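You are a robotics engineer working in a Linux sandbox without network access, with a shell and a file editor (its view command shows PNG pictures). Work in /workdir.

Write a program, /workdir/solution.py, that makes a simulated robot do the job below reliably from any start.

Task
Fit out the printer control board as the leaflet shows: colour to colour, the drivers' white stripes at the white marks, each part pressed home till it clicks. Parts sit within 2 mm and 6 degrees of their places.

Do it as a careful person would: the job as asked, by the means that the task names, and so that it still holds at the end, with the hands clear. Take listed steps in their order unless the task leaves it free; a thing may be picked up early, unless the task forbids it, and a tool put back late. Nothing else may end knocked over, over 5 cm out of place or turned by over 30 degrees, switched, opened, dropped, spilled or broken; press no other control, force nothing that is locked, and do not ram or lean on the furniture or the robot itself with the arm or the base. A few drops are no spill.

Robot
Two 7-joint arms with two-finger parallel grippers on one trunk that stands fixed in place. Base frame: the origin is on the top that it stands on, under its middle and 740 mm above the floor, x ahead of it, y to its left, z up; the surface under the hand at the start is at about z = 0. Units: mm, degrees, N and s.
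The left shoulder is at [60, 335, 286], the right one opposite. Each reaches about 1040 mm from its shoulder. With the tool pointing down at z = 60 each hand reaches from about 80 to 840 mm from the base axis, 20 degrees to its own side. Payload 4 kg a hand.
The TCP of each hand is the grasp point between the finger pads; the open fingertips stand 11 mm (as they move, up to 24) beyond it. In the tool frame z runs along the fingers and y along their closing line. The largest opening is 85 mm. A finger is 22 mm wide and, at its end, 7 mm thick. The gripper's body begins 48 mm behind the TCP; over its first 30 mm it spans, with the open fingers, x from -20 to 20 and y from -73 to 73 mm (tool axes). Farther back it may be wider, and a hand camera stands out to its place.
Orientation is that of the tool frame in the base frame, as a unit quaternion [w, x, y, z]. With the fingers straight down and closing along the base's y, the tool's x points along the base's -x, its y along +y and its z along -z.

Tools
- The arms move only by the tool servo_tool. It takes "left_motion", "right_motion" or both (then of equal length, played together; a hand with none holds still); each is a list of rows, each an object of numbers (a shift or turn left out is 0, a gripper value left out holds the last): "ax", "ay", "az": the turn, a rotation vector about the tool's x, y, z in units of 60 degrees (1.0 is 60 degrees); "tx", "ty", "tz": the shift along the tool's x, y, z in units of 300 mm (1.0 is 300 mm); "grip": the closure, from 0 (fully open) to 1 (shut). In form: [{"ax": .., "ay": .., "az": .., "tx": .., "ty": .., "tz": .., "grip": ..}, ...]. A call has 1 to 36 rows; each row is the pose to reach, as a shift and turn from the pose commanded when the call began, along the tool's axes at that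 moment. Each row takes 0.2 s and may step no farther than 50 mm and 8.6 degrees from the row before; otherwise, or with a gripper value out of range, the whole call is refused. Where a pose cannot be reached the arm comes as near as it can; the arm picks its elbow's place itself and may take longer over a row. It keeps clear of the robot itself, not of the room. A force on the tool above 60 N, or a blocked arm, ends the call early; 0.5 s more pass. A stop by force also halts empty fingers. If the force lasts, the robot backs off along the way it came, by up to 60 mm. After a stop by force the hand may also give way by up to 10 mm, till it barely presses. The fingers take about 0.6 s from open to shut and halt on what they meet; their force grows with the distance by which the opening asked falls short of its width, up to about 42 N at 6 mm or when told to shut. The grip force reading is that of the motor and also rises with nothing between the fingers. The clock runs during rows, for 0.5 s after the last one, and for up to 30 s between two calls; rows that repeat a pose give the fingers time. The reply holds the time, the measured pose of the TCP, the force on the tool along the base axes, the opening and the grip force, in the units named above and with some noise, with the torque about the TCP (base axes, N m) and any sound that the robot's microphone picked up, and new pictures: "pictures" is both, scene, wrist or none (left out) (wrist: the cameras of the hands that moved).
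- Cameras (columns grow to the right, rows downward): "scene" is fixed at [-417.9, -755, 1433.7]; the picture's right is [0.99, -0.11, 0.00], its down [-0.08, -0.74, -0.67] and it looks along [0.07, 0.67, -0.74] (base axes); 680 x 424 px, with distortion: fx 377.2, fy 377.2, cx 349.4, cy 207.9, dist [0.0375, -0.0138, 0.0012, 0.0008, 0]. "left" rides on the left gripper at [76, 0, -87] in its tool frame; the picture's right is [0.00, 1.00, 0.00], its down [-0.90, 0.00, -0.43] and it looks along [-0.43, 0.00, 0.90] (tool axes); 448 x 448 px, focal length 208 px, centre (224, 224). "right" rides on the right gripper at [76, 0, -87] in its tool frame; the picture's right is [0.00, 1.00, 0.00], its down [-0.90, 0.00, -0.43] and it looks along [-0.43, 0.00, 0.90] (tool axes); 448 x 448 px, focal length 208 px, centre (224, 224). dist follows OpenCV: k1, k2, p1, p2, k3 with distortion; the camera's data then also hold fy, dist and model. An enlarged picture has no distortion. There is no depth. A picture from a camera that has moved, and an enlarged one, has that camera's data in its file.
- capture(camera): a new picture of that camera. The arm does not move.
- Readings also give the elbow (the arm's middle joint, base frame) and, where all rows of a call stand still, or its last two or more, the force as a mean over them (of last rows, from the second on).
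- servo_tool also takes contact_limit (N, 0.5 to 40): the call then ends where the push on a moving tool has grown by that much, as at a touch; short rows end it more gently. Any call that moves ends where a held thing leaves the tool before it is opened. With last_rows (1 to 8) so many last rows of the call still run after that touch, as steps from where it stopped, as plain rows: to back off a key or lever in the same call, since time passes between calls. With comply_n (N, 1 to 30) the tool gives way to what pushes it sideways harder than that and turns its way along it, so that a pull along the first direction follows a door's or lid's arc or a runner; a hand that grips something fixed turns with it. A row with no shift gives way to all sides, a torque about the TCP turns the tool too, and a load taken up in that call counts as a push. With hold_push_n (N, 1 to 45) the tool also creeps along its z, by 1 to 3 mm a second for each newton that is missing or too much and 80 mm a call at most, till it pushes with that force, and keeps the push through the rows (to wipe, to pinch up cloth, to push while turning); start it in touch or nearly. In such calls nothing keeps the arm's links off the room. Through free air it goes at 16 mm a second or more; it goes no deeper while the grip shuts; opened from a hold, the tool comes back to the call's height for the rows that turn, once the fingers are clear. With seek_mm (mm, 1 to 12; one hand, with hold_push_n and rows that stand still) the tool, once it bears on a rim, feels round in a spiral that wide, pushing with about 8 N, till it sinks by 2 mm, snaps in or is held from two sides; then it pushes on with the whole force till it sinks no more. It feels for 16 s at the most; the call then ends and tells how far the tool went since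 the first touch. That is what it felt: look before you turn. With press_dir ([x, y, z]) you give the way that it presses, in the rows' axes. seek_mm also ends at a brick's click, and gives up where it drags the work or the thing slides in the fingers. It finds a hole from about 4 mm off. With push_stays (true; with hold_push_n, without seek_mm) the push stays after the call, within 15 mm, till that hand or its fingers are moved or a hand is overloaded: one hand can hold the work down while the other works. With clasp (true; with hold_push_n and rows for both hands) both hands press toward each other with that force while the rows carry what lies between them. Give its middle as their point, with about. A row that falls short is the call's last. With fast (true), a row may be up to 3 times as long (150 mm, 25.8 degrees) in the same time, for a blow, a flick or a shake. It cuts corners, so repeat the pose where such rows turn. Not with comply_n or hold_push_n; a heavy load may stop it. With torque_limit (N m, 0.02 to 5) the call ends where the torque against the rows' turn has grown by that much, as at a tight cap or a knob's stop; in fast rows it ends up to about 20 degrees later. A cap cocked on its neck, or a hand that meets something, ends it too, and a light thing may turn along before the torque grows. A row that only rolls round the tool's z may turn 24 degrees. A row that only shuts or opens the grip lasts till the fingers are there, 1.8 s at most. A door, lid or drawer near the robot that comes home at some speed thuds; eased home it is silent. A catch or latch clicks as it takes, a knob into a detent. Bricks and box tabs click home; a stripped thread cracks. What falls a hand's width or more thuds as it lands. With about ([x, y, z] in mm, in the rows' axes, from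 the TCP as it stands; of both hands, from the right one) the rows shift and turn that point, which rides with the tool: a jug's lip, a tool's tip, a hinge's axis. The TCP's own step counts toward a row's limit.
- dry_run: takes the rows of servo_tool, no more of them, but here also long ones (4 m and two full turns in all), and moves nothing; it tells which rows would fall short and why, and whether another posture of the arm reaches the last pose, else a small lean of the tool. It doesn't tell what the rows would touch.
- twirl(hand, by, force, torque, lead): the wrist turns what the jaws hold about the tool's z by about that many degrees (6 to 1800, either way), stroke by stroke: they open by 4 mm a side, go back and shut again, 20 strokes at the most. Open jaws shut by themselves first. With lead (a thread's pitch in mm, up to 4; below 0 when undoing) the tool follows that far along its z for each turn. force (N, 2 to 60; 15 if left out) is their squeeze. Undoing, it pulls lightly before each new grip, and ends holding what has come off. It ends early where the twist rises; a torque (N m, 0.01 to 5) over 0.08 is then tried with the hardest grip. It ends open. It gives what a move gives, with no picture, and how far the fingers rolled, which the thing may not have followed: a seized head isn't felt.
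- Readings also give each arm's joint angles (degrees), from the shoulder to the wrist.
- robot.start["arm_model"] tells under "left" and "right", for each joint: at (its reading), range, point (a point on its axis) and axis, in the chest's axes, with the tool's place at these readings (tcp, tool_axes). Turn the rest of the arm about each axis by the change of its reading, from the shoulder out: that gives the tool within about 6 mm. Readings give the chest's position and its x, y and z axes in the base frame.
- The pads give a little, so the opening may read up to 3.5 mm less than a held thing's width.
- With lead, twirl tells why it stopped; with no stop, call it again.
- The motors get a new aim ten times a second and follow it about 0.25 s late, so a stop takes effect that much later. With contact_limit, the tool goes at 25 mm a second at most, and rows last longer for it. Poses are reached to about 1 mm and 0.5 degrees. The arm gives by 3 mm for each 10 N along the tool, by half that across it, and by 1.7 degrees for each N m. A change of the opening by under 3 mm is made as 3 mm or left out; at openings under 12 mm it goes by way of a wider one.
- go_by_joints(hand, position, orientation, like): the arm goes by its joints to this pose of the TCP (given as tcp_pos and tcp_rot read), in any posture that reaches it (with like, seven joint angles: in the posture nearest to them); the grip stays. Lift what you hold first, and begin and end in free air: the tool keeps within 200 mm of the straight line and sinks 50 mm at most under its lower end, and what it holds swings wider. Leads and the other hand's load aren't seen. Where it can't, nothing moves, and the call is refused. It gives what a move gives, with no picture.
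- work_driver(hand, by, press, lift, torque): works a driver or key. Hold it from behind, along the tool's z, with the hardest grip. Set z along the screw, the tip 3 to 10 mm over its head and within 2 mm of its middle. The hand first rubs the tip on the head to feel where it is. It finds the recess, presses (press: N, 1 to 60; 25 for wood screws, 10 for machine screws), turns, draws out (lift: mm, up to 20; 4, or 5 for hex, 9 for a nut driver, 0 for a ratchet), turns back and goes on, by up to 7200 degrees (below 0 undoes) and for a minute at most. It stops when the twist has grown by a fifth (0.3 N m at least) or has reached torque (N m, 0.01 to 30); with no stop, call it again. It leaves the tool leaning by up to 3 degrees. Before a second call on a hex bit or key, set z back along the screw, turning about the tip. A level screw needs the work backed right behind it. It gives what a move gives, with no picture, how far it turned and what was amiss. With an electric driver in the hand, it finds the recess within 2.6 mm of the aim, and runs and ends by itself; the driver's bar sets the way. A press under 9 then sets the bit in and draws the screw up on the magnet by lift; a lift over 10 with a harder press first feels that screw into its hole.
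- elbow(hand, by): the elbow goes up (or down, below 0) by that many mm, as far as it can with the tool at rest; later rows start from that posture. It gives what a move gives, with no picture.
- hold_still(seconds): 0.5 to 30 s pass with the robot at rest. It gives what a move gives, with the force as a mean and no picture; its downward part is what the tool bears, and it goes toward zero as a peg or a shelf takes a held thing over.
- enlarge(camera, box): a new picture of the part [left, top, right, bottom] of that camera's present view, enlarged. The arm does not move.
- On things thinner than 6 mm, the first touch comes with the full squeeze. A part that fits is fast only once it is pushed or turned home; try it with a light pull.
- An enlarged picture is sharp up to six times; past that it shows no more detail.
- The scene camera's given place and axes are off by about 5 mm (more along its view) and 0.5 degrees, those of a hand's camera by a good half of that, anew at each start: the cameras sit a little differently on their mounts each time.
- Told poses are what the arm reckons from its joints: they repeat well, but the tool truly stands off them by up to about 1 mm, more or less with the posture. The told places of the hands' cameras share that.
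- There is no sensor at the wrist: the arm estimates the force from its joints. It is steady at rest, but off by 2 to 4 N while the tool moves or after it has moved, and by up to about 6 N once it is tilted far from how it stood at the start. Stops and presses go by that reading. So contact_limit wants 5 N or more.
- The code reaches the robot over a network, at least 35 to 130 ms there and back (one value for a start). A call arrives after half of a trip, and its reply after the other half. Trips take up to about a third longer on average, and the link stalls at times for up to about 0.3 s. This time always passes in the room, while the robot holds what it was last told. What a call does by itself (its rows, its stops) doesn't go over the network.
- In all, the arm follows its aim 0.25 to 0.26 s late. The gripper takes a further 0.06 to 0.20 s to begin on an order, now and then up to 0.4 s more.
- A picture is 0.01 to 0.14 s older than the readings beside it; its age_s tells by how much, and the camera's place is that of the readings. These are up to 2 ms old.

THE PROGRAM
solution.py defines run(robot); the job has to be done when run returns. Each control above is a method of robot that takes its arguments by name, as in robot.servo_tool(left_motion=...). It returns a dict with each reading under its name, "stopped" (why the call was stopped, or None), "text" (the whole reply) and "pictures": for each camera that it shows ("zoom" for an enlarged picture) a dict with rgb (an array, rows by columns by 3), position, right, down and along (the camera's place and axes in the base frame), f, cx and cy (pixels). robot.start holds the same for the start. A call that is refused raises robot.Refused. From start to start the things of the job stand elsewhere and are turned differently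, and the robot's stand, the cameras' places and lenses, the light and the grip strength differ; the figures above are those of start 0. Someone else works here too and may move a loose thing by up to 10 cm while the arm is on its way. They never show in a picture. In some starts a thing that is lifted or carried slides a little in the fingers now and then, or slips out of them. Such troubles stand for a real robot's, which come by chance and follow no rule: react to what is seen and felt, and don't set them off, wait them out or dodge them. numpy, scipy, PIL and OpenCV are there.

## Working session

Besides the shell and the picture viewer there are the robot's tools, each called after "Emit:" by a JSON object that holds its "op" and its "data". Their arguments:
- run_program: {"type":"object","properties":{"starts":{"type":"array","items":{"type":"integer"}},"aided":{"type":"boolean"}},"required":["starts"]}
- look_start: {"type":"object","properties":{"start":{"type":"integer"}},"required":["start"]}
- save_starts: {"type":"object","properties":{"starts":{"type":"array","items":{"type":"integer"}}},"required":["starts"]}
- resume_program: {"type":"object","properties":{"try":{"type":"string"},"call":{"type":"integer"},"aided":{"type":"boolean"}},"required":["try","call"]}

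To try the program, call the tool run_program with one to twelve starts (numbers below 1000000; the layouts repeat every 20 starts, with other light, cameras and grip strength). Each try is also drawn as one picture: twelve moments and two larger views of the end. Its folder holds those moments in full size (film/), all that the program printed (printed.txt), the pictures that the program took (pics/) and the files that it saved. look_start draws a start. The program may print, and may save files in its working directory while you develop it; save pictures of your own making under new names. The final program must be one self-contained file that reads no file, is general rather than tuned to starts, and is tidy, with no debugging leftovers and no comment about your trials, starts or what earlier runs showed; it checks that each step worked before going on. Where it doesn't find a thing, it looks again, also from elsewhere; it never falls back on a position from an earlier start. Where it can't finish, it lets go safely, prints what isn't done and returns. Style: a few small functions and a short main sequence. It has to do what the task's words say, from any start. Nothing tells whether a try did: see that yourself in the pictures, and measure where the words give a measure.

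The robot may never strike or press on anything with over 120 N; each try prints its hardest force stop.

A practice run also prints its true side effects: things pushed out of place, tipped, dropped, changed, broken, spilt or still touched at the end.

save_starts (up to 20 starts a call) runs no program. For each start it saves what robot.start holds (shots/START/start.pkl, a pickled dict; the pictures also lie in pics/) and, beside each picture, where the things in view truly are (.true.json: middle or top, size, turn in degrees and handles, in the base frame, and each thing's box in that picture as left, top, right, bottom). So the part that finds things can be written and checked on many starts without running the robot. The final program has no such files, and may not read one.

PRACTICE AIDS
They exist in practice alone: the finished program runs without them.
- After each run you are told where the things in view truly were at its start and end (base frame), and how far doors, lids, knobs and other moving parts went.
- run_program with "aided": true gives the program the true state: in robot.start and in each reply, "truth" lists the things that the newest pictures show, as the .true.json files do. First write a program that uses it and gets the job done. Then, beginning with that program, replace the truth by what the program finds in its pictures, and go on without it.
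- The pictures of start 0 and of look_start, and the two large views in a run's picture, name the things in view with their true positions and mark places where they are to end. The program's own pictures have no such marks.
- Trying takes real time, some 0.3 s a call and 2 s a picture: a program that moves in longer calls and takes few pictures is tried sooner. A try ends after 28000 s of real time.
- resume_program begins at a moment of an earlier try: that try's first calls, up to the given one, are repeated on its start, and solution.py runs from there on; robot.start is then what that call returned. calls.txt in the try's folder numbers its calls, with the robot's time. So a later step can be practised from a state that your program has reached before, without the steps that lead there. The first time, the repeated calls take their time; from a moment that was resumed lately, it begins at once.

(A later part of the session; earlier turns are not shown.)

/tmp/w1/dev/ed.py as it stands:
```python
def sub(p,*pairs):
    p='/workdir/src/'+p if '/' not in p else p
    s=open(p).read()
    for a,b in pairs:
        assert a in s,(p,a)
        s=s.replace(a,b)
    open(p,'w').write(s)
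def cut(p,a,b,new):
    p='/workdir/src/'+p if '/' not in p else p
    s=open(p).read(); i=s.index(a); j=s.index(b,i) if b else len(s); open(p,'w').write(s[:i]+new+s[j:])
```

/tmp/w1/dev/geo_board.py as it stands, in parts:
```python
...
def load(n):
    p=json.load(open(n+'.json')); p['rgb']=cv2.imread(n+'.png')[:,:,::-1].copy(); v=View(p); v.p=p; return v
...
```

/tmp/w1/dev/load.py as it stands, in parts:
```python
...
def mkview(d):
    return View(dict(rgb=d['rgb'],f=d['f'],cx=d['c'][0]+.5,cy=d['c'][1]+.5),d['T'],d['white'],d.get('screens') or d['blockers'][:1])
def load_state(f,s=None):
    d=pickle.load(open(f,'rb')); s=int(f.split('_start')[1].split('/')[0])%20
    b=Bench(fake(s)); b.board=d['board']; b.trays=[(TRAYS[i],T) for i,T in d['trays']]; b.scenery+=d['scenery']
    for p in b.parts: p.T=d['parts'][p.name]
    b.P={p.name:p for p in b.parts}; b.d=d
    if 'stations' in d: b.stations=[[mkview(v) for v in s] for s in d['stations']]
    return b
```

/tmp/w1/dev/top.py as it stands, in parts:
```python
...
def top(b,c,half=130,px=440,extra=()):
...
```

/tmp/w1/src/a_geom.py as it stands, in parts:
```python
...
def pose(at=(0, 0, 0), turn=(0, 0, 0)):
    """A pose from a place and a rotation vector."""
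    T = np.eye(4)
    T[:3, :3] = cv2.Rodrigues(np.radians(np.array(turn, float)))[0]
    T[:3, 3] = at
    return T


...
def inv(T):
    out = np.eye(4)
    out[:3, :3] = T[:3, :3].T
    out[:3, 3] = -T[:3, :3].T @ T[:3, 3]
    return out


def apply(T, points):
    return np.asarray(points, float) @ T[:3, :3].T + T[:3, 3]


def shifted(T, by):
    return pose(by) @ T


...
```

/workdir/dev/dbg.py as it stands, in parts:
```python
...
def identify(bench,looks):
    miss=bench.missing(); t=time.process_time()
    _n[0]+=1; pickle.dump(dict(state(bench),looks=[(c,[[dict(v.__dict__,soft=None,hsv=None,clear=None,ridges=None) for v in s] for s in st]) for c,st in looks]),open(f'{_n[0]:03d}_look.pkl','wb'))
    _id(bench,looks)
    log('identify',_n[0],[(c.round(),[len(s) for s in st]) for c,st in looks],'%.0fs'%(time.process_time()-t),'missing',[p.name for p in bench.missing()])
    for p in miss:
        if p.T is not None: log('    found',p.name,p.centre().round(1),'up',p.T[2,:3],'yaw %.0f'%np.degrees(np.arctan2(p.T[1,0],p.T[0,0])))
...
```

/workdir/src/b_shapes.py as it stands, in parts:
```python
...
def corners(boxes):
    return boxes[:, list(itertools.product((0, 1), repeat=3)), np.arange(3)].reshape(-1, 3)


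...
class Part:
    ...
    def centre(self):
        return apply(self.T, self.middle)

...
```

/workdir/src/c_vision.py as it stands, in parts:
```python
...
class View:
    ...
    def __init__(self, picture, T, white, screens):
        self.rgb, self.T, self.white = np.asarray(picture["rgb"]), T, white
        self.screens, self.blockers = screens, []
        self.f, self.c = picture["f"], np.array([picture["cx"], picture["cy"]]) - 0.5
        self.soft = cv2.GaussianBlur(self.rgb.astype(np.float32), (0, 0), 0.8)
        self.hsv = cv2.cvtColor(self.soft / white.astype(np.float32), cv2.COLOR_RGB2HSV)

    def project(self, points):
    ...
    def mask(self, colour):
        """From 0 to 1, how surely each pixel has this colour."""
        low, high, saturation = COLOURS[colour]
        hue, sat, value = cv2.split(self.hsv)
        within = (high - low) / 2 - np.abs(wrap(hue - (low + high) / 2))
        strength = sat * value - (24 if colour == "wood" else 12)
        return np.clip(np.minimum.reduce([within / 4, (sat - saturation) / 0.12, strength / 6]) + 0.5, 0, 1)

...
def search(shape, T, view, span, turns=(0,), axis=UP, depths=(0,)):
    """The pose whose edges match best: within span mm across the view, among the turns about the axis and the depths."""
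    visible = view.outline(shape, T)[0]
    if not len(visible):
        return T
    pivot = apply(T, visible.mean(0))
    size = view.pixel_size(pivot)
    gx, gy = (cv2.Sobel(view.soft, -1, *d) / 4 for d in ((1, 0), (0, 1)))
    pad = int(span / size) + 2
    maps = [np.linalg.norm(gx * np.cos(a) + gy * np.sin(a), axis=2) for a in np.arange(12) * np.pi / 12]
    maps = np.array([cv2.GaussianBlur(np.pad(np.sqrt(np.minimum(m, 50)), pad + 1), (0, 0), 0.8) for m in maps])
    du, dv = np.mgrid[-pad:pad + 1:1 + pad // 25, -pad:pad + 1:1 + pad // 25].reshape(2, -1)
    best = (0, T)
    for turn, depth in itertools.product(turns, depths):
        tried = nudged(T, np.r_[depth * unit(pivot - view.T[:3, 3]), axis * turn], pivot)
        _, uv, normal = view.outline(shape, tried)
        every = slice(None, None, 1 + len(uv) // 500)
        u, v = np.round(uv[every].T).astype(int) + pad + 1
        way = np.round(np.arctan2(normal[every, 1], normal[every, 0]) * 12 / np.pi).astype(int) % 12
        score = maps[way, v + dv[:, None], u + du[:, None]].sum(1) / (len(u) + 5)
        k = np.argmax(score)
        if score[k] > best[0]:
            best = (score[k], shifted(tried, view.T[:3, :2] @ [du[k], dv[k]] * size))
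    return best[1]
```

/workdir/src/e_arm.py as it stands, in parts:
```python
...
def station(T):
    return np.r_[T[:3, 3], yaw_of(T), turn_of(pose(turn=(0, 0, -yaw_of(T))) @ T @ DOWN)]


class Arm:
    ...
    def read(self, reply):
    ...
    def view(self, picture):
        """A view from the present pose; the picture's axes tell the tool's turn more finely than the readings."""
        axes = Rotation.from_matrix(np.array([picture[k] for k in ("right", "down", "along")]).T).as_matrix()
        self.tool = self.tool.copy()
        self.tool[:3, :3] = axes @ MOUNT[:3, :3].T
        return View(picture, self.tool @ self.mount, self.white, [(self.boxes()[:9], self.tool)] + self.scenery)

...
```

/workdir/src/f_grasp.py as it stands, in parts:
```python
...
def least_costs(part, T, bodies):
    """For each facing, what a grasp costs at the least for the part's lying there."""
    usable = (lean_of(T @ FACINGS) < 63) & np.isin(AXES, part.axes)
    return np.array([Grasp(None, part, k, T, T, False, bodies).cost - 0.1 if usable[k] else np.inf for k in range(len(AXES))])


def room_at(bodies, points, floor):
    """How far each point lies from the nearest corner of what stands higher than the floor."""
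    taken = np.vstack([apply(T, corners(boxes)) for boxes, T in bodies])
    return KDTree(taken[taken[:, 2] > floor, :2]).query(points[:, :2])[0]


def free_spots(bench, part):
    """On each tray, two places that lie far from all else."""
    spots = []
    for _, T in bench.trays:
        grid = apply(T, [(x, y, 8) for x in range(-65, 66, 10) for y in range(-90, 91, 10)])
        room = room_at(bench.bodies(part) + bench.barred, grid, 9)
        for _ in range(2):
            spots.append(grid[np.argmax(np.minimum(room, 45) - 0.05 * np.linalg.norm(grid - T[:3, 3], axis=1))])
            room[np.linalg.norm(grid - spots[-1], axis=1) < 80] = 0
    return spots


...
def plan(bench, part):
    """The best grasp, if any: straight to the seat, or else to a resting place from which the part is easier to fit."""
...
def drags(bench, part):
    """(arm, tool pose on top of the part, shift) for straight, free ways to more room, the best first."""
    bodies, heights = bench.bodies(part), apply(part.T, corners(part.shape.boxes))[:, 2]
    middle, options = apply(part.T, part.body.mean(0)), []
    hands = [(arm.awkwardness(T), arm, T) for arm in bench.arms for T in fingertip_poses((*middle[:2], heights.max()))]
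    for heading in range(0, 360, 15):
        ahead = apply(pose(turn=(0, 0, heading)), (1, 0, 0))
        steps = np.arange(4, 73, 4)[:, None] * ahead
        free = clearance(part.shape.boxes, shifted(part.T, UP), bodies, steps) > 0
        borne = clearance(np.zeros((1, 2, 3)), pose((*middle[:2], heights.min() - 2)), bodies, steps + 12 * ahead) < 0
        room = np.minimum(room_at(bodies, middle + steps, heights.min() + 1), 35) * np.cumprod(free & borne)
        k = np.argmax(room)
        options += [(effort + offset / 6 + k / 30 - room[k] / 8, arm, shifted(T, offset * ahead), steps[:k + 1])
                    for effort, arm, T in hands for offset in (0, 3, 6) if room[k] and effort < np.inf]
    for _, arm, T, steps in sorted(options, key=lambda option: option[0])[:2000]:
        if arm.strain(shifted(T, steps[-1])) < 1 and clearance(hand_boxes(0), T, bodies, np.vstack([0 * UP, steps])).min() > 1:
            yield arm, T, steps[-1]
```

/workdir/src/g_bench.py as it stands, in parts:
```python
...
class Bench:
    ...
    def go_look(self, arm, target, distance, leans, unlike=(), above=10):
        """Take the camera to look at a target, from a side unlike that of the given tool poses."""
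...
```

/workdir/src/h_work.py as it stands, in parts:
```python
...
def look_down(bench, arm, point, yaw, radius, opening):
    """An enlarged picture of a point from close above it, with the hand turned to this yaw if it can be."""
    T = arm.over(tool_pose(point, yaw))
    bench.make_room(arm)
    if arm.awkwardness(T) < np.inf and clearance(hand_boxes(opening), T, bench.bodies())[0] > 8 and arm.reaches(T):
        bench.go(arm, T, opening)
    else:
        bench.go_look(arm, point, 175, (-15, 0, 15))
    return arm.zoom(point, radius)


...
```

```bash
cd /workdir; cat src/d_find.py; sed -n '/== blue fuse/,/GAVE UP/p' runs/025_start36/log.txt | grep -v "try \|swing" | cut -c1-200
```

```text
# ---------------------------------------------------------------- finding things in pictures

def spot_board(view):
    """A rough pose of the control board from the pattern of its coloured sockets, and how well that matches."""
    centre, half, step = view.T[:2, 3], 500, 2.5
    maps = {colour: np.minimum(cv2.GaussianBlur(view.from_above(view.mask(colour), centre, half, step, RIM), (0, 0), 1.5), 0.4)
            for colour in ("red", "green", "blue", "yellow", "orange")}
    best = (0, None)
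    for yaw in range(0, 360, 3):
        total = 0
        for colour, x, y, _, mouth in SOCKETS[:-1]:
            for at in {(x, y - mouth[1] / 2), (x, y + mouth[1] / 2)}:
                dx, dy, _ = np.round(apply(pose(turn=(0, 0, yaw)), (*at, 0)) / step).astype(int)
                total = total + maps[colour][40 + dx:dx - 40, 40 + dy:dy - 40] / (0.4 * 24)
        i, j = np.unravel_index(np.argmax(total), total.shape)
        if total[i, j] > best[0]:
            best = (total[i, j], pose((*(centre - half + step * np.array([i + 40, j + 40])), 0), (0, 0, yaw)))
    return best


def mosaic(views, images, centre, half, step, z):
    """The mean of the images, laid on the level z."""
    clear = [view.from_above(view.clear, centre, half, step, z) for view in views]
    total = sum(c * view.from_above(image, centre, half, step, z) for c, view, image in zip(clear, views, images))
    return total / np.maximum(sum(clear), 1)


def spot_trays(views, centre):
    """The wooden rectangles that the views show, and a measure of how well a tray's holders suit one of them."""
    half, step = 560, 2.5
    wood = mosaic(views, [view.mask("wood") for view in views], centre, half, step, 8).astype(np.float32)
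    grid = np.insert(np.mgrid[-64:65, -64:65].transpose(1, 2, 0) * step, 2, 0, axis=2)
    beyond = [(np.abs(grid @ pose(turn=(0, 0, yaw))[:3, :2]) - (85, 110)).max(2) for yaw in range(0, 180, 2)]
    scores = np.array([cv2.filter2D(wood, -1, (b < 0) / (b < 0).sum() - 0.3 * (np.abs(b - 6) < 6) / (np.abs(b - 6) < 6).sum(),
                                    borderType=cv2.BORDER_CONSTANT) for b in beyond])
    found = []
    while len(found) < 2 and scores.max() > 0.45:
        k, i, j = np.unravel_index(np.argmax(scores), scores.shape)
        scores[:, max(i - 60, 0):i + 60, max(j - 60, 0):j + 60] = 0
        T = pose((*(centre[:2] - half + step * np.array([i, j])), 0), (0, 0, 2 * k))
        found.append(fit(tray_shape([]), T, views, (5, 5, 0.1, 0.05, 0.05, 3), reaches=(4, 3, 2)))

    def holders_seen(shape, T):
        steps = np.array([(0, 0, 0), (1, 0, 0), (-1, 0, 0), (0, 1, 0), (0, -1, 0)])
        points = apply(T, shape.boxes[1:].mean(1)[:, None] + steps * (np.ptp(shape.boxes[1:], axis=1)[:, None] / 2 + 12))
        seen = sample(wood, (points[..., 1::-1] - centre[1::-1] + half) / step)
        return np.maximum(np.sort(seen[:, 1:])[:, 1] - seen[:, 0], 0).mean()

    return found, holders_seen


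def tell_trays(rectangles, holders_seen):
    """Which rectangle is which tray, and which way round."""
    choices = [[max(((shape, T @ pose(turn=(0, 0, a))) for a in (0, 180)), key=lambda c: holders_seen(*c))
                for shape, T in zip(shapes, rectangles)] for shapes in (TRAYS, TRAYS[::-1])]
    return max(choices, key=lambda trays: sum(holders_seen(*tray) for tray in trays))


def meet(eyes, rays):
    """The point nearest to the rays from these eyes."""
    across = np.eye(3) - rays[..., None] * rays[..., None, :]
    return np.linalg.solve(across.sum(-3) + 1e-9 * np.eye(3), (across @ eyes[..., None]).sum(-3))[..., 0]


def spot_leaflet(views, board):
    """The slanted leaflet behind the board as a body, from the print that several views show of it; None if it is not seen."""
    sift, marks, points = cv2.SIFT_create(contrastThreshold=0.02), [], [np.zeros((0, 3))]
    for view in views:
        keys, looks = sift.detectAndCompute(cv2.cvtColor(view.rgb, cv2.COLOR_RGB2GRAY), view.clear.astype(np.uint8))
        if len(keys) > 1:
            marks.append((view.T[:3, 3], view.ray(cv2.KeyPoint_convert(keys)), looks))
    for (a, rays_a, looks_a), (b, rays_b, looks_b) in itertools.combinations(marks, 2):
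        pairs = np.array([(rays_a[m.queryIdx], rays_b[m.trainIdx]) for m in cv2.BFMatcher(crossCheck=True).match(looks_a, looks_b)])
        normal, p = np.cross(pairs[:, 0], pairs[:, 1]), meet(np.array([a, b]), pairs)
        points.append(p[(np.abs(unit(normal) @ (b - a)) < 2) & (np.linalg.norm(normal, axis=1) > 0.15) & (np.abs(p[:, 2] - 150) < 120)])
    points, best = np.vstack(points), []
    for yaw in range(360 if len(points) else 0):
        T = pose(turn=(0, 0, yaw)) @ pose(turn=(54, 0, 0))
        local = points @ T[:3, :3]
        near = (np.abs(local[:, 2] - local[:, 2, None]) < 4) & (local[:, 2] < min(0, board @ T[:3, 2]) - 60)
        if near.sum(1).max() > len(best):
            best, slant = local[near[np.argmax(near.sum(1))]], T
    if len(best) < 30:
        return None
    (low, _, _), (_, _, face), (high, _, _) = np.percentile(best, [5, 50, 95], axis=0)
    foot = -face / np.tan(np.radians(54))
    return np.array([[(min(low, high - 420), foot, face - 30), (max(high, low + 420), foot + 335, face + 14)]]), slant


class Glimpse:
    """The small piece of a view in which a part may lie; the mask holds its colour, and which pixels count."""

    def __init__(self, view, mask, point, radius):
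        self.view, self.scale = view, 16 * view.pixel_size(point) / radius
        self.origin = view.project(point) - 32 / self.scale
        uv = np.mgrid[:64, :64][::-1].transpose(1, 2, 0) / self.scale + self.origin
        self.colour, self.counts = cv2.split(sample(cv2.GaussianBlur(mask, (0, 0), 0.35 / self.scale), uv, cv2.BORDER_CONSTANT))

    def overlap(self, shape, T):
        """How well the shape's colour covers that of the picture, for each shift (none at 10, 10)."""
        body = self.view.paint(shape, T, self.origin + 9.67 / self.scale, 3 * self.scale, (132, 132))
        body = cv2.resize(body.astype(np.float32), (44, 44), interpolation=cv2.INTER_AREA)
        both, around, painted = (cv2.matchTemplate(image, pattern, cv2.TM_CCORR) for image, pattern in (
            (self.colour, body), (self.colour ** 2, cv2.dilate(np.ceil(body), np.ones((9, 9)))), (self.counts, body ** 2)))
        return both / (np.maximum(painted, 0.3 * (body ** 2).sum()) + around - both + 1)


def silhouettes(part, point, views, masks, turns):
    """(overlap, pose) for each turn of a part, shifted to where it covers its colour best; the best first."""
    glimpses = [Glimpse(view, mask, point, part.radius) for view, mask in zip(views, masks)]
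    eyes, tried = np.array([view.T[:3, 3] for view in views]), []
    for R in turns:
        T = pose(point) @ R @ pose(-part.middle)
        peaks = [cv2.minMaxLoc(g.overlap(part.shape, T))[1::2] for g in glimpses]
        rays = np.array([g.view.ray(g.origin + (np.array(at) + 22) / g.scale) for g, (_, at) in zip(glimpses, peaks)])
        tried.append((np.mean([value for value, _ in peaks]), shifted(T, meet(eyes, rays) - point)))
    return sorted(tried, key=lambda t: -t[0] - 0.03 * (t[1][2, 2] > 0.95))


def recognise(part, point, views, masks, turns, floors):
    """A score from 0 to 1 and the best pose of a part near this point among the given turns, not sunk into the floors."""
    tried = silhouettes(part, point, views, masks, turns)
    for _ in range(2):
        if np.linalg.norm(apply(tried[0][1], part.middle) - point) > 10:
            point = apply(tried[0][1], part.middle)
            tried = max(tried, silhouettes(part, point, views, masks, turns), key=lambda poses: poses[0][0])
    starts = []
    for value, T in tried:
        if value > max(0.35, tried[0][0] - 0.12) and len(starts) < 8 and all(
                gap(T @ turn, other)[1] > 25 for other in starts for turn in part.turns):
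            starts.append(T)

    def refined(T, reaches):
        T = fit(part.shape, T, views, (3, 3, 3, 6, 6, 12), reaches=reaches)
        sunk = max(0, -2 - clearance(part.shape.boxes, T, floors)[0])
        return likeness(part, T, views, masks) + 0.02 * (T[2, 2] > 0.95) - 0.03 * sunk, T

    fits = sorted(((*refined(T, (7, 5, 3, 2, 2)), T) for T in starts), key=lambda found: -found[0])
    again = [refined(by_edges(part, T, views), (3, 2, 2)) for score, _, T in fits[:3] if score > 0.4]
    return max([found[:2] for found in fits] + again, key=lambda found: found[0], default=(0, None))


def by_edges(part, T, views):
    """The pose shifted and turned about the vertical to where the edges in each view put the part."""
    seen = [search(part.shape, T, view, 3 + part.radius / 20, np.arange(-2, 3) * 35 / part.radius) for view in views]
    eyes, middle = np.array([view.T[:3, 3] for view in views]), apply(T, part.middle)
    found = meet(eyes, unit(np.array([apply(S, part.middle) for S in seen]) - eyes))
    return nudged(T, np.r_[found - middle, np.mean([turn_of(S @ inv(T)) for S in seen], axis=0)], middle)


def likeness(part, T, views, masks):
    """From 0 to 1, how well colour and edges agree with the part at this pose."""
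    cover = [Glimpse(view, mask, apply(T, part.middle), part.radius).overlap(part.shape, T)[10, 10] for view, mask in zip(views, masks)]
    return (np.mean(cover) + edge_match(part.shape, T, views) + edges_explained(part.shape, T, views)) / 3


def resting_turns(part):
    return [pose(turn=(0, 0, yaw)) @ rest for rest in part.rests for yaw in np.arange(0, 360, min(12, 250 / part.radius))]


def any_turns(part):
    turns = [pose(turn=turn) for turn in Rotation.random(2000 // len(part.turns), random_state=0).as_rotvec(degrees=True)]
    return resting_turns(part) + [R for R in turns if len(part.rests) > 1 or R[2, 2] > 0.5]


def colour_spots(stations, centre, half, size):
    """Places where each station (a list of views with their masks) sees a blob, the strongest first."""
    step, levels = 2.0, (6, 14, 22, 30, 38)

    def seen(station, z):
        layer = np.max([view.from_above(mask, centre, half, step, z) for view, mask in station], axis=0)
        return cv2.GaussianBlur(layer, (0, 0), size / 3 / step)

    blobs = np.array([np.sqrt(np.prod([seen(station, z) for station in stations], axis=0)) for z in levels])
    spots, (x, y) = [], np.mgrid[-half:half:step, -half:half:step]
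    while len(spots) < 6 and blobs.max() > 0.12:
        k, i, j = np.unravel_index(np.argmax(blobs), blobs.shape)
        spots.append(np.array([centre[0] + x[i, j], centre[1] + y[i, j], levels[k]]))
        blobs[:, np.hypot(x - x[i, j], y - y[i, j]) < 1.4 * size] = 0
    return spots
== blue fuse t 787.8 real 1461
 plan right REST  cost 1.27 axis 1 open+10 touch 1 start [ 328. -558.   33.  179.    0.    0.] goal [323. -29.  33.   0.   0.   0.] 22s
  locate 047_loc_blue_fuse [ 0.   0.2 -0.6  0.1  0.   0. ] match 0.81 like 0.81 twin 0.66
        TRUE [0.1 0.1 0.5] yaw 176 tilt 90/90
  lower -1.4 [ 0.5 -0.5] 
  picked w 18.7 of 19.0
    STOPPED stopped in row 5 (right hand): the held thing left the tool; the commanded pose is now the measured one t 830.5
PLAY FAILED right [323.25 -29.34  92.8   -0.    -0.    -0.    -0.  ] [ 326.7  -483.5    93.2  -155.63    0.5     0.13    0.  ] [-41.7  22.4 -15.  129.2  12.1  29.2  41.7] [-1.5 -2.1 -0.5]
SETBACK the right arm was stopped on its way t 830.5
SETBACK the blue fuse slipped out t 830.5
identify 48 [(array([ 327., -484.,   12.]), [2, 2])] 1s missing []
    found blue fuse [ 322.  -453.3   10.5] up [-1.  0. -0.] yaw 31
 plan NO WAY 7s
identify 49 [(array([ 322., -453.,   12.]), [2, 2])] 1s missing []
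    found blue fuse [ 321.7 -453.6   10.5] up [-1.  0. -0.] yaw 84
 plan NO WAY 7s
  lower -0.4 [-0.   0.6] stop
  DRAGGED to [ 321.74 -481.62   12.  ]
identify 50 [(array([ 322., -482.,   12.]), [2, 2])] 1s missing []
    found blue fuse [ 321.4 -481.4   10.5] up [-1.  0.  0.] yaw -75
 plan NO WAY 7s
identify 51 [(array([ 321., -481.,   12.]), [2, 2])] 1s missing []
    found blue fuse [ 321.5 -481.4   10.5] up [-1.  0. -0.] yaw 71
 plan NO WAY 17s
  lower -0.4 [0.3 0.7] stop
  DRAGGED to [ 325.51 -481.35   12.  ]
identify 52 [(array([ 326., -481.,   12.]), [2, 2])] 1s missing []
    found blue fuse [ 325.6 -481.7   10.5] up [-1. -0. -0.] yaw 116
 plan NO WAY 6s
identify 53 [(array([ 326., -482.,   12.]), [2, 2])] 1s missing []
    found blue fuse [ 325.4 -481.5   10.5] up [-1. -0.  0.] yaw -164
 plan NO WAY 6s
  lower -0.5 [ 0.1 -0.1] stop
  DRAGGED to [ 329.45 -481.5    12.  ]
identify 54 [(array([ 329., -482.,   12.]), [2, 2])] 1s missing []
    found blue fuse [ 328.9 -481.8   10.5] up [-1.  0. -0.] yaw 35
 plan NO WAY 7s
identify 55 [(array([ 329., -482.,   12.]), [2, 2])] 1s missing []
    found blue fuse [ 329.2 -481.8   10.5] up [-1. -0.  0.] yaw -156
 plan NO WAY 6s
  lower -0.5 [0.2 0.3] stop
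  DRAGGED to [ 333.24 -481.81   12.  ]
identify 56 [(array([ 333., -482.,   12.]), [2, 2])] 1s missing []
    found blue fuse [ 332.9 -482.    10.5] up [-1. -0.  0.] yaw -154
 plan NO WAY 6s
GAVE UP blue fuse
```

```bash
cd /workdir; grep -B14 -A6 "no place to look" runs/025_start35/log.txt | grep -v "try " | cut -c1-220 | head -120
```

```text
  board 042_aim True [ 0.4  0.1 -0.1  0. ] match 0.67
  push 11 from 1.5 [-1.  2.  6.] to 1.4 [-1.  2. 12.]  w 13.0
  push 28 from 1.5 [-1.  2. 12.] to 0.9 [-0.  1. 28.]  w 13.0
PLAY FAILED left [ 299.1  -316.6    68.7    84.38   -0.5    11.76   -0.  ] [ 299.   -315.8    64.6    84.38   -0.49   11.6    -0.  ] [ 73.8  57.5  15.   60.9 -22.2  53.9  40.8] [ 0.4  1.6 -0.8]
  board  True [-0.2  0.   0.1  0. ] match 0.76
  locate 043_loc_yellow_heatsink [ 0.4 -0.1  0.   0.   0.   0.2] match 0.62 like 0.51 twin 0.51
        TRUE [0.3 0.  0.3] yaw -96 tilt 0/0
  lower -3.1 [ 0.6 -0.4] 
    HEARD snap t 790.6
  push 53 from 1.5 [-0.  2.  4.] to -0.0 [-1.  4. 28.] clicked w 0.0
PLAY FAILED left [ 298.89 -320.65   78.27   84.17   -0.     -0.      0.  ] [ 299.   -319.8    74.9    84.16   -0.08   -0.09   -0.  ] [ 74.5  66.6  17.5  36.8 -16.3  78.1  31.8] [ 0.3  0.9 -0.8]
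  board  True [-0.2 -0.3  0.   0. ] match 0.77
== red fuse t 796.4 real 1477
 plan left  final cost 5.93 axis 1 open+10 touch 1 start [ 221. -471.   34.  -89.    0.  -40.] goal [ 248. -253.   37.   84.    0.   50.] 9s
SETBACK the left arm finds no place to look from t 796.4
 plan left  final cost 6.93 axis 1 open+10 touch 1 start [ 221. -471.   34.  -89.    0.  -40.] goal [ 248. -253.   37.   84.    0.   50.] 6s
SETBACK the left arm finds no place to look from t 796.4
 plan left  final cost 7.93 axis 1 open+10 touch 1 start [ 221. -471.   34.  -89.    0.  -40.] goal [ 248. -253.   37.   84.    0.   50.] 5s
SETBACK the left arm finds no place to look from t 796.4
 plan left  final cost 8.93 axis 1 open+10 touch 1 start [ 221. -471.   34.  -89.    0.  -40.] goal [ 248. -253.   37.   84.    0.   50.] 11s
SETBACK the left arm finds no place to look from t 796.4
 plan right REST  cost 3.71 axis 1 open+10 touch 1 start [ 221. -483.   34.   91.    0.  -10.] goal [319. -40.  34.   0.   0. -10.] 6s
  swing left [ -7. 250. 450. 180.] True [ 74.  66.  18.  35. -16.  80.  32.]
  swing right [-41. 330. 260. 166.] True [-73.  -8.   3.  87.   1. 100.   0.]
  locate 044_loc_red_fuse [0.  0.3 0.  0.2 0.  0. ] match 0.68 like 0.75 twin 0.63
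        TRUE [0.3 0.  0.5] yaw -87 tilt 90/90
  tray [ 0.1 -0.4  0. ]
--
  board 054_aim True [0.  0.1 0.1 0. ] match 0.83
  lower -0.4 [0.5 0.1] 
  held [-0.1 -0.1  0. ] [ 0.  -0.2  0. ] match 0.47 w 20.5
        TRUE [-0.3 -0.3  0.5] yaw -96 tilt 1/0
  board 055_aim True [-0.2  0.   0.   0. ] match 0.87
  push 11 from 7.7 [-1.  0. -0.] to 2.1 [-1.  0. 14.]  w 20.5
    HEARD snap t 1086.5
  push 28 from 2.1 [-1.  0. 14.] to 0.9 [-0. -2. 22.] clicked w 20.5
  swing right [ 33. 330. 260. 321.] True [-126.  -71. -101.  108.  -46.  104. -136.]
  board  True [0.4 0.  0.  0. ] match 0.80
  way round 056_way_green_terminal_block False 0.28 0.14
== orange terminal block t 1110.7 real 1904
 plan left  REST  cost 4.89 axis 0 open+10 touch 1 start [ 249. -485.   30.  109.    0.   60.] goal [304. -40.  42.   0.   0. -30.] 15s
  swing right [-76. 250. 450. 180.] True [ 21.  16. -13. 142.   8.  22. 133.]
SETBACK the left arm finds no place to look from t 1136.1
 plan left  REST  cost 5.28 axis 0 open+10 touch 1 start [ 251. -491.   37.  -71.    0.  -30.] goal [339. -28.  35.  30.   0.  60.] 15s
SETBACK the left arm finds no place to look from t 1136.1
 plan right REST  cost 1.95 axis 0 open+10 touch 1 start [ 253. -496.   36.  109.    0.  -10.] goal [ 360. -121.   36.  -90.    0.  -10.] 14s
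  swing right [-41. 330. 260. 150.] True [-75.  -8.   2.  87.   0. 100.   1.]
  locate 057_loc_orange_terminal_block [ 0.3  0.  -0.5  0.  -0.6  0. ] match 0.61 like 0.70 twin 0.62
        TRUE [0.  0.4 0.5] yaw -161 tilt 90/90
  tray [ 0.  -0.1  0. ]
  lower -1.8 [-0.4 -0.8] 
```

```bash
cd /workdir; grep -B10 -A8 "no place to look" runs/025_start23/log.txt | grep -v "try " | cut -c1-220; echo; grep -B8 -A8 "t 648.7" runs/025_start31/log.txt | cut -c1-220; echo;  grep -B8 -A8 "t 1031.7" runs/025_start35/log.txt | cut -c1-220
```

```text
  locate 055_loc_orange_terminal_block [ 0.1 -0.9  0.   0.   0.   0. ] match 0.61 like 0.51 twin 0.39
        TRUE [ 0.4  0.3 -1.7] yaw -92 tilt 0/0
  way round 056_way_orange_terminal_block False 0.51 0.39
  lower -4.4 [-0.2  0.2] stop
    HEARD snap t 1011.2
  push 53 from 2.2 [-2.  0.  0.] to 0.7 [-2.  4. 16.] clicked w 0.0
  board  True [-0.1 -0.2  0.1  0. ] match 0.68
  way round 057_way_orange_terminal_block False 0.31 0.14
== purple radio module t 1015.7 real 1777
 plan left  final cost 1.69 axis 1 open+10 touch 1 start [ 290. -477.   35.   90.    0.   35.] goal [ 232. -265.   42.   88.    0.   35.] 0s
SETBACK the left arm finds no place to look from t 1015.7
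 plan right final cost 1.70 axis 1 open+10 touch 1 start [ 290. -492.   35.  -90.    0.   30.] goal [ 232. -266.   42.   88.    0.   30.] 0s
  swing left [  1. 250. 450. 180.] True [ 65.  44. -10.  83.   9.  53. 104.]
  swing right [-33. 330. 260. 303.] True [-66.  -8.   5.  87.   1. 100.  -0.]
  locate 058_loc_purple_radio_module [-0.3  0.2  0.   0.   0.  -1.7] match 0.72 like 0.78 twin 0.78
        TRUE [1.2 0.4 0.1] yaw -90 tilt 4/0
  lower -1.7 [-0.2  0.1] 
  picked w 23.9 of 24.0
  held [ 0.1 -0.1  0.1] [ 0.1  1.7 -0.2] match 0.51 w 23.9

  board  True [0.1 0.3 0.  0. ] match 0.84
== blue fuse t 616.2 real 1311
 plan left  final cost 3.96 axis 1 open+10 touch 1 start [ 305. -257.   33. -110.    0.  -45.] goal [330.  33.  42.  27.   0.  45.] 6s
  locate 039_loc_blue_fuse [ 0.   0.5 -2.7 -1.1  0.   0. ] match 0.80 like 0.84 twin 0.68
        TRUE [-0.4  0.   0.5] yaw -106 tilt 90/90
  lower -1.0 [-0.1 -0.5] 
  picked w 18.9 of 19.0
PLAY FAILED left [329.63  32.77  93.93  26.58   0.    45.    -0.  ] [327.5   27.8   92.7   23.3   -0.42  42.72  -0.  ] [  63.3   72.7   76.3   95.2  -70.5  118.1 -175.3] [-1.8 -1.9  0.2]
SETBACK the left arm was stopped on its way t 648.7
PLAY FAILED left [327.5   27.8  230.    23.3   -0.42  42.72  -0.  ] [326.4   29.2  103.9   23.03  -1.02  42.57   0.  ] [  63.3   70.5   75.8   95.7  -69.   117.3 -175.3] [-1.3  0.6  0.2]
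  swing left [-68. 480. 260. 302.] True [  63.   73.   76.   95.  -70.  118. -175.]
  lower 0.0 [-0.1 -0.6] 
PLAY FAILED left [ 303.5  -259.4    43.9  -108.75    0.11  -45.11    0.  ] [ 303.1  -258.2    40.4  -108.77    0.12  -45.06   -0.  ] [ 29.   60.9 -35.6  96.1 -53.3  12.3 -62.8] [-2.1 -0.1 -1.6]
  swing left [ 23. 250. 450. 180.] True [ 32.  53. -31.  96. -53.  19. -70.]
  swing right [  8. 330. 260.  94.] True [  0.  -8.  -1.  87.   0. 100.   1.]
      try blue fuse [ 300. -272.   14.] 0.87
identify 40 [(array([ 298., -274.,   12.]), [2, 2])] 1s missing []

  push 28 from 4.0 [-1. -0. 11.] to 1.7 [-0. -0. 11.] clicked w 18.7
  board  True [-0.1 -0.2 -0.3  0. ] match 0.83
== green terminal block t 1019.3 real 1797
 plan right final cost 3.23 axis 0 open+10 touch 0 start [ 198. -474.   33.   77.    0.  -50.] goal [ 272. -211.   45.   -6.    0.   40.] 1s
  locate 052_loc_green_terminal_block [ 0.2  0.  -0.5  0.  -0.8  0. ] match 0.71 like 0.75 twin 0.63
        TRUE [-0.1 -0.6  0.5] yaw -14 tilt 90/90
  tray [0.1 0.2 0. ]
PLAY FAILED right [ 198.49 -473.19   92.78   76.2     0.    -50.      0.  ] [ 199.7  -477.2    92.4    56.31    0.1    -0.05   -0.  ] [-102.5   45.4  -86.6  145.1   62.5   53.1 -155.5] [1.4 1.1 1.6]
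SETBACK the right arm was stopped on its way t 1031.7
 plan right final cost 4.23 axis 0 open+10 touch 0 start [ 198. -473.   34.   76.    0.  -50.] goal [ 273. -211.   44.   -6.    0.   40.] 5s
  swing right [-29. 330. 260.  32.] True [-102.   45.  -87.  145.   62.   53. -156.]
  locate 053_loc_green_terminal_block [ 0.   0.   0.   0.  -0.1  0. ] match 0.73 like 0.76 twin 0.64
        TRUE [-0.1 -0.6  0.5] yaw -14 tilt 90/90
  tray [0. 0. 0.]
  lower 0.1 [-0.1 -0.5] 
  picked w 20.5 of 20.3
  held [-0.2 -0.1 -0.1] [ 0.  -1.1  0.1] match 0.51 w 20.5
```

```bash
cd /workdir; cp -r src /tmp/src_025; python3 - <<'E'
exec(open('dev/ed.py').read())
sub('c_vision.py',
("""        self.soft = cv2.GaussianBlur(self.rgb.astype(np.float32), (0, 0), 0.8)
        self.hsv = cv2.cvtColor(self.soft / white.astype(np.float32), cv2.COLOR_RGB2HSV)
""","""
    @property
    @functools.lru_cache(maxsize=6)
    def soft(self):
        return cv2.GaussianBlur(self.rgb.astype(np.float32), (0, 0), 0.8)
"""),
("hue, sat, value = cv2.split(self.hsv)","hue, sat, value = cv2.split(cv2.cvtColor(self.soft / self.white.astype(np.float32), cv2.COLOR_RGB2HSV))"))
sub('d_find.py',
("""    beyond = [(np.abs(grid @ pose(turn=(0, 0, yaw))[:3, :2]) - (85, 110)).max(2) for yaw in range(0, 180, 2)]
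    scores = np.array([cv2.filter2D(wood, -1, (b < 0) / (b < 0).sum() - 0.3 * (np.abs(b - 6) < 6) / (np.abs(b - 6) < 6).sum(),
                                    borderType=cv2.BORDER_CONSTANT) for b in beyond])
    found = []
    while len(found) < 2 and scores.max() > 0.45:
        k, i, j = np.unravel_index(np.argmax(scores), scores.shape)
        scores[:, max(i - 60, 0):i + 60, max(j - 60, 0):j + 60] = 0
        T = pose((*(centre[:2] - half + step * np.array([i, j])), 0), (0, 0, 2 * k))
""","""    scores, yaws, found = 0 * wood, 0 * wood, []
    for yaw in range(0, 180, 2):
        beyond = (np.abs(grid @ pose(turn=(0, 0, yaw))[:3, :2]) - (85, 110)).max(2)
        inner, border = beyond < 0, np.abs(beyond - 6) < 6
        score = cv2.filter2D(wood, -1, inner / inner.sum() - 0.3 * border / border.sum(), borderType=cv2.BORDER_CONSTANT)
        scores, yaws = np.maximum(scores, score), np.where(score > scores, yaw, yaws)
    while len(found) < 2 and scores.max() > 0.45:
        i, j = np.unravel_index(np.argmax(scores), scores.shape)
        scores[max(i - 60, 0):i + 60, max(j - 60, 0):j + 60] = 0
        T = pose((*(centre[:2] - half + step * np.array([i, j])), 0), (0, 0, yaws[i, j]))
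"""))
E
python3 /tmp/q11.py; cat dev/t_leaf2.py
```

```text
start 94 94
loaded 121 118
views 121 118
[[10, 9], [7, 8]] (448, 448, 3)
identify 285 208
[]
trays 285 208
board 285 208
leaflet 285 221
exec(open('dev/load.py').read())
cv2.setNumThreads(1)
import inspect,os
src=open('src/d_find.py').read(); a=src.index('def spot_leaflet'); b=src.index('class Glimpse')
exec(src[a:b].replace('    if len(best) <','    INFO[:]=[len(points),len(best),np.ptp(np.percentile(best,[10,90],axis=0),axis=0)[:2].round() if len(best) else 0]\n    if len(best) <'))
INFO=[]
def views(run):
    d=pickle.load(open(run+'/state_00.pkl','rb')); out=[]
    for k,side in enumerate(('left','right')):
        fs=sorted(glob.glob(f'{run}/pics/*_{side}.json'))[:3]
        for f in fs:
            p=json.load(open(f)); p['rgb']=cv2.imread(f[:-4]+'png')[:,:,::-1]
            C=pose(p['position']); C[:3,:3]=Rotation.from_matrix(np.array([p[k] for k in('right','down','along')]).T).as_matrix()
            tool=shifted(C@inv(MOUNT),-d['sags'][k]*UP); out.append(View(p,tool@d['mounts'][k],np.ones(3),[(hand_boxes(85)[:9],tool)]))
    return out,d
for run in sys.argv[1:]:
    vs,d=views(run); r=spot_leaflet(vs,*([d['board'][:3,3]] if spot_leaflet.__code__.co_argcount>1 else []))
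    if r is None: print(run[5:],INFO,None); continue
    bx,S=r; print(run[5:],INFO,'yaw %.0f'%np.degrees(np.arctan2(S[1,0],S[0,0])),[apply(S,c).round().tolist()[:2] for c in corners(bx)[[1,5]]])
```

```bash
cd /workdir; cat > /tmp/q12.py <<'E'
exec(open('dev/load.py').read())
import tracemalloc
cv2.setNumThreads(1)
run='runs/025_start30'
b=load_state(run+'/001_look.pkl')
looks=[(c,[[mkview(v) for v in s] for s in st]) for c,st in b.d['looks']]
PK={}
def w(name):
    f=globals()[name]
    def g(*a,**k):
        c=tracemalloc.get_traced_memory()[0]; tracemalloc.reset_peak(); r=f(*a,**k); p=tracemalloc.get_traced_memory()[1]
        o=PK.get(name,(0,0)); PK[name]=(max(o[0],c>>20),max(o[1],(p-c)>>20)); return r
    globals()[name]=g
for n in 'search fit colour_spots silhouettes likeness'.split(): w(n)
tracemalloc.start()
identify(b,looks); print(PK,tracemalloc.get_traced_memory())
E
python3 /tmp/q12.py; python3 dev/t_leaf2.py runs/025_start2[35] runs/025_start3[15]
```

```text
{'colour_spots': (86, 5), 'silhouettes': (71, 1), 'fit': (71, 5), 'likeness': (71, 9), 'search': (71, 69)} (45887392, 50954664)
025_start23 [189, 154, array([160.,  42.])] yaw -97 [[482.0, 42.0], [405.0, -588.0]]
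025_start25 [106, 86, array([147.,  37.])] yaw -93 [[474.0, 371.0], [440.0, -275.0]]
025_start31 [154, 111, array([181.,  34.])] yaw -88 [[447.0, 330.0], [469.0, -308.0]]
025_start35 [110, 66, array([197.,  40.])] yaw -97 [[523.0, -53.0], [449.0, -653.0]]
```

```bash
cd /workdir; python3 - <<'E'
exec(open('dev/ed.py').read())
sub('c_vision.py',
("""    du, dv = np.mgrid[-pad:pad + 1:1 + pad // 25, -pad:pad + 1:1 + pad // 25].reshape(2, -1)
    best = (0, T)
""","""    stride, best = 1 + pad // 25, (0, T)
"""),
("""        u, v = np.round(uv[every].T).astype(int) + pad + 1
        way = np.round(np.arctan2(normal[every, 1], normal[every, 0]) * 12 / np.pi).astype(int) % 12
        score = maps[way, v + dv[:, None], u + du[:, None]].sum(1) / (len(u) + 5)
        k = np.argmax(score)
        if score[k] > best[0]:
            best = (score[k], shifted(tried, view.T[:3, :2] @ [du[k], dv[k]] * size))
""","""        ways = np.round(np.arctan2(normal[every, 1], normal[every, 0]) * 12 / np.pi).astype(int) % 12
        score = sum(maps[way, v + 1:v + 2 * pad + 2:stride, u + 1:u + 2 * pad + 2:stride]
                    for way, (u, v) in zip(ways, np.round(uv[every]).astype(int))) / (len(ways) + 5)
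        if np.max(score) > best[0]:
            _, value, _, peak = cv2.minMaxLoc(score)
            best = (value, shifted(tried, view.T[:3, :2] @ (np.array(peak) * stride - pad) * size))
"""))
sub('h_work.py',("bench.go_look(arm, point, 175, (-15, 0, 15))","bench.go_look(arm, point, 175, range(-45, 46, 15))"))
E
time python3 /tmp/q11.py; python3 dev/t_look.py runs/025_start30 runs/025_start36 runs/025_start35
```

```text
start 94 94
loaded 121 118
views 121 118
[[10, 9], [7, 8]] (448, 448, 3)
identify 285 210
[]
trays 285 211
board 285 211
leaflet 285 222
runs/025_start30 112s
   red heatsink [403.11 284.48  14.  ] [404.0, 285.0, 14.0] tilt 0 0 [np.float64(0.65), np.float64(0.65), np.float64(0.55), np.float64(0.54)]
   green heatsink [374.86 177.96  14.  ] [376.0, 179.0, 14.0] tilt 0 0 [np.float64(0.67), np.float64(0.56), np.float64(0.54), np.float64(0.52)]
   teal fan bridge [ 374.13 -239.07   14.  ] [374.0, -239.0, 14.0] tilt 0 0 [np.float64(0.65), np.float64(0.23)]
runs/025_start36 87s
   teal fan bridge [ 368.29 -495.2    14.  ] [368.0, -495.0, 14.0] tilt 0 0 [np.float64(0.65), np.float64(0.44)]
runs/025_start35 95s
   teal fan bridge [ 367.87 -494.82   14.  ] [368.0, -495.0, 14.0] tilt 0 0 [np.float64(0.67)]
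real	1m54.877s
user	1m50.513s
sys	0m4.469s
```

```bash
cd /workdir; grep -h "^identify 1 " runs/025_start*/log.txt | cut -c1-160; python3 - <<'E'
exec(open('dev/ed.py').read())
sub('c_vision.py',
("""    maps = [np.linalg.norm(gx * np.cos(a) + gy * np.sin(a), axis=2) for a in np.arange(12) * np.pi / 12]
    maps = np.array([cv2.GaussianBlur(np.pad(np.sqrt(np.minimum(m, 50)), pad + 1), (0, 0), 0.8) for m in maps])
""","""    maps = (np.linalg.norm(gx * np.cos(a) + gy * np.sin(a), axis=2) for a in np.arange(12, dtype=np.float32) * np.pi / 12)
    maps = [cv2.GaussianBlur(np.pad(np.sqrt(np.minimum(m, 50)), pad + 1), (0, 0), 0.8) for m in maps]
"""),("maps[way, v + 1:","maps[way][v + 1:"))
E
cat > /tmp/q13.py <<'E'
exec(open('dev/load.py').read())
import cProfile,pstats,resource
cv2.setNumThreads(1)
run='runs/025_start36'
b=load_state(run+'/001_look.pkl')
looks=[(c,[[mkview(v) for v in s] for s in st]) for c,st in b.d['looks']]
cProfile.run('identify(b,looks)','/tmp/prof'); pstats.Stats('/tmp/prof').sort_stats('cumtime').print_stats(28); print(resource.getrusage(0).ru_maxrss//1024)
E
python3 /tmp/q13.py | cut -c1-150 | tail -36
```

```text
identify 1 [(array([299.,   9.,  12.]), [9, 10]), (array([ 308., -446.,   12.]), [8, 7])] 113s missing []
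identify 1 [(array([308., 255.,  12.]), [8, 8]), (array([ 308., -195.,   12.]), [7, 7])] 164s missing []
identify 1 [(array([303., -41.,  12.]), [8, 9]), (array([ 308., -495.,   12.]), [7, 7])] 120s missing []
identify 1 [(array([308., 256.,  12.]), [8, 8]), (array([ 294., -214.,   12.]), [7, 6])] 131s missing []
identify 1 [(array([308., 256.,  12.]), [9, 9]), (array([ 309., -192.,   12.]), [6, 7])] 149s missing []
identify 1 [(array([308., 255.,  12.]), [9, 9]), (array([ 308., -195.,   12.]), [6, 7])] 148s missing []
identify 1 [(array([308., 105.,  12.]), [9, 10]), (array([ 308., -345.,   12.]), [6, 7])] 124s missing []
identify 1 [(array([300., -45.,  12.]), [9, 8]), (array([ 308., -495.,   12.]), [7, 7])] 122s missing []
identify 1 [(array([306., -30.,  12.]), [9, 9]), (array([ 308., -495.,   12.]), [7, 8])] 107s missing []

   Ordered by: cumulative time
   List reduced from 257 to 28 due to restriction <28>

   ncalls  tottime  percall  cumtime  percall filename:lineno(function)
        1    0.000    0.000   82.030   82.030 {built-in method builtins.exec}
        1    0.000    0.000   82.030   82.030 <string>:1(<module>)
        1    0.003    0.003   82.030   82.030 /workdir/src/g_bench.py:261(identify)
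       92    0.018    0.000   81.533    0.886 /workdir/src/g_bench.py:251(sightings_of)
       64    0.010    0.000   75.622    1.182 /workdir/src/d_find.py:124(recognise)
       91    0.236    0.003   28.019    0.308 /workdir/src/d_find.py:112(silhouettes)
    24996    0.363    0.000   26.849    0.001 /workdir/src/d_find.py:103(overlap)
      495    0.011    0.000   26.088    0.053 /workdir/src/d_find.py:137(refined)
    99984    0.036    0.000   23.145    0.000 /workdir/src/d_find.py:107(<genexpr>)
    74988   23.110    0.000   23.110    0.000 {matchTemplate}
74932/58142    0.065    0.000   20.798    0.000 {built-in method builtins.sorted}
      429    0.001    0.000   20.727    0.048 /workdir/src/d_find.py:142(<genexpr>)
      130    0.112    0.001   20.526    0.158 /workdir/src/d_find.py:147(by_edges)
   463492   20.423    0.000   20.423    0.000 {method 'reduce' of 'numpy.ufunc' objects}
      260    0.793    0.003   20.331    0.078 /workdir/src/c_vision.py:196(search)
     8082    1.164    0.000   18.358    0.002 /workdir/src/c_vision.py:92(outline)
      509    0.385    0.001   17.662    0.035 /workdir/src/c_vision.py:145(fit)
    24312    4.599    0.000   13.762    0.001 /workdir/src/c_vision.py:20(hidden)
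     3380    2.704    0.001   12.355    0.004 /workdir/src/c_vision.py:205(<genexpr>)
      495    0.016    0.000    8.608    0.017 /workdir/src/d_find.py:155(likeness)
     8082    0.036    0.000    7.597    0.001 /workdir/src/c_vision.py:59(shows)
     8115    0.088    0.000    7.252    0.001 /workdir/src/c_vision.py:62(unhidden)
    29147    0.019    0.000    4.501    0.000 {method 'max' of 'numpy.ndarray' objects}
    25098    0.015    0.000    4.464    0.000 {method 'min' of 'numpy.ndarray' objects}
     5532    1.095    0.000    4.136    0.001 /workdir/src/c_vision.py:107(find_edges)


227
```

```bash
cd /workdir; python3 - <<'E'
exec(open('dev/ed.py').read())
cut('f_grasp.py','def room_at(','def free_spots(','''def room_at(bodies, points, floor):
    """How far each point lies from all that stands higher than the floor."""
    gaps = []
    for boxes, T in bodies:
        tall, local = boxes[apply(T, corners(boxes))[:, 2].reshape(-1, 8).max(1) > floor], apply(inv(T), points)[:, None]
        gaps.append(np.linalg.norm(local - np.clip(local, tall[:, 0], tall[:, 1]), axis=2))
    return np.hstack(gaps).min(1)


''')
sub('f_grasp.py',("""        options += [(effort + offset / 6 + k / 30 - room[k] / 8, arm, shifted(T, offset * ahead), steps[:k + 1])
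""","""        price = min(least_costs(part, shifted(part.T, steps[k]), bodies).min(), 6) + k / 30 - room[k] / 8
        options += [(price + effort + offset / 6, arm, shifted(T, offset * ahead), steps[:k + 1])
"""))
E
cat > /tmp/q14.py <<'E'
exec(open('dev/top.py').read().split("if __name__")[0])
cv2.setNumThreads(1)
def show(g): return f"{g.arm.side:5} {'final' if g.final else 'REST '} cost {g.cost:.2f} axis {g.axis} start {station(g.start@g.G).round()[:6]+0} goal {station(g.goal@g.G).round()[:6]+0}" if g else None
ims=[]
for f,n in (('runs/025_start36/049_look.pkl',9),('runs/025_start36/051_look.pkl',9),('runs/025_start36/056_look.pkl',9)):
    b=load_state(f)
    for p in b.parts[:n]: p.inserted=p.done=True
    p=b.parts[n]; looks=[(c,[[mkview(v) for v in s] for s in st]) for c,st in b.d['looks']]; identify(b,looks)
    ims.append(top(b,p.centre(),100)); print(p.centre(),show(plan(b,p)))
    t=time.time(); arm,T,way=next(drags(b,p)); print(arm.side,station(T),way,time.time()-t)
    p.T=shifted(p.T,way); ims.append(top(b,p.centre(),100)); print(show(plan(b,p)))
cv2.imwrite('dev/m.png',np.vstack([np.hstack(ims[0::2]),np.hstack(ims[1::2])]))
E
python3 /tmp/q14.py
```

```text
[ 321.74 -453.62   10.5 ] None
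right [ 317.64 -459.05   39.13   30.      0.     15.      0.  ] [ -9.32 -34.77   0.  ] 31.775342226028442
right final cost 4.39 axis 1 start [ 311. -501.   34.   85.    0.  -35.] goal [ 247. -324.   39.  -97.    0.   55.]
[ 321.51 -481.35   10.5 ] None
right [ 321.22 -484.59   37.1    30.     -0.     -0.      0.  ] [-8.49 -8.49  0.  ] 29.674532413482666
right final cost 4.40 axis 1 start [ 312. -502.   34.   85.    0.  -35.] goal [ 247. -324.   39.  -97.    0.   55.]
[ 332.85 -481.96   10.5 ] None
right [ 332.58 -485.2    37.1   180.      0.     -0.      0.  ] [-23.18  -6.21   0.  ] 24.575220346450806
right final cost 4.27 axis 1 start [ 309. -500.   35.   85.    0.  -30.] goal [ 247. -324.   37.  -97.    0.   60.]
```

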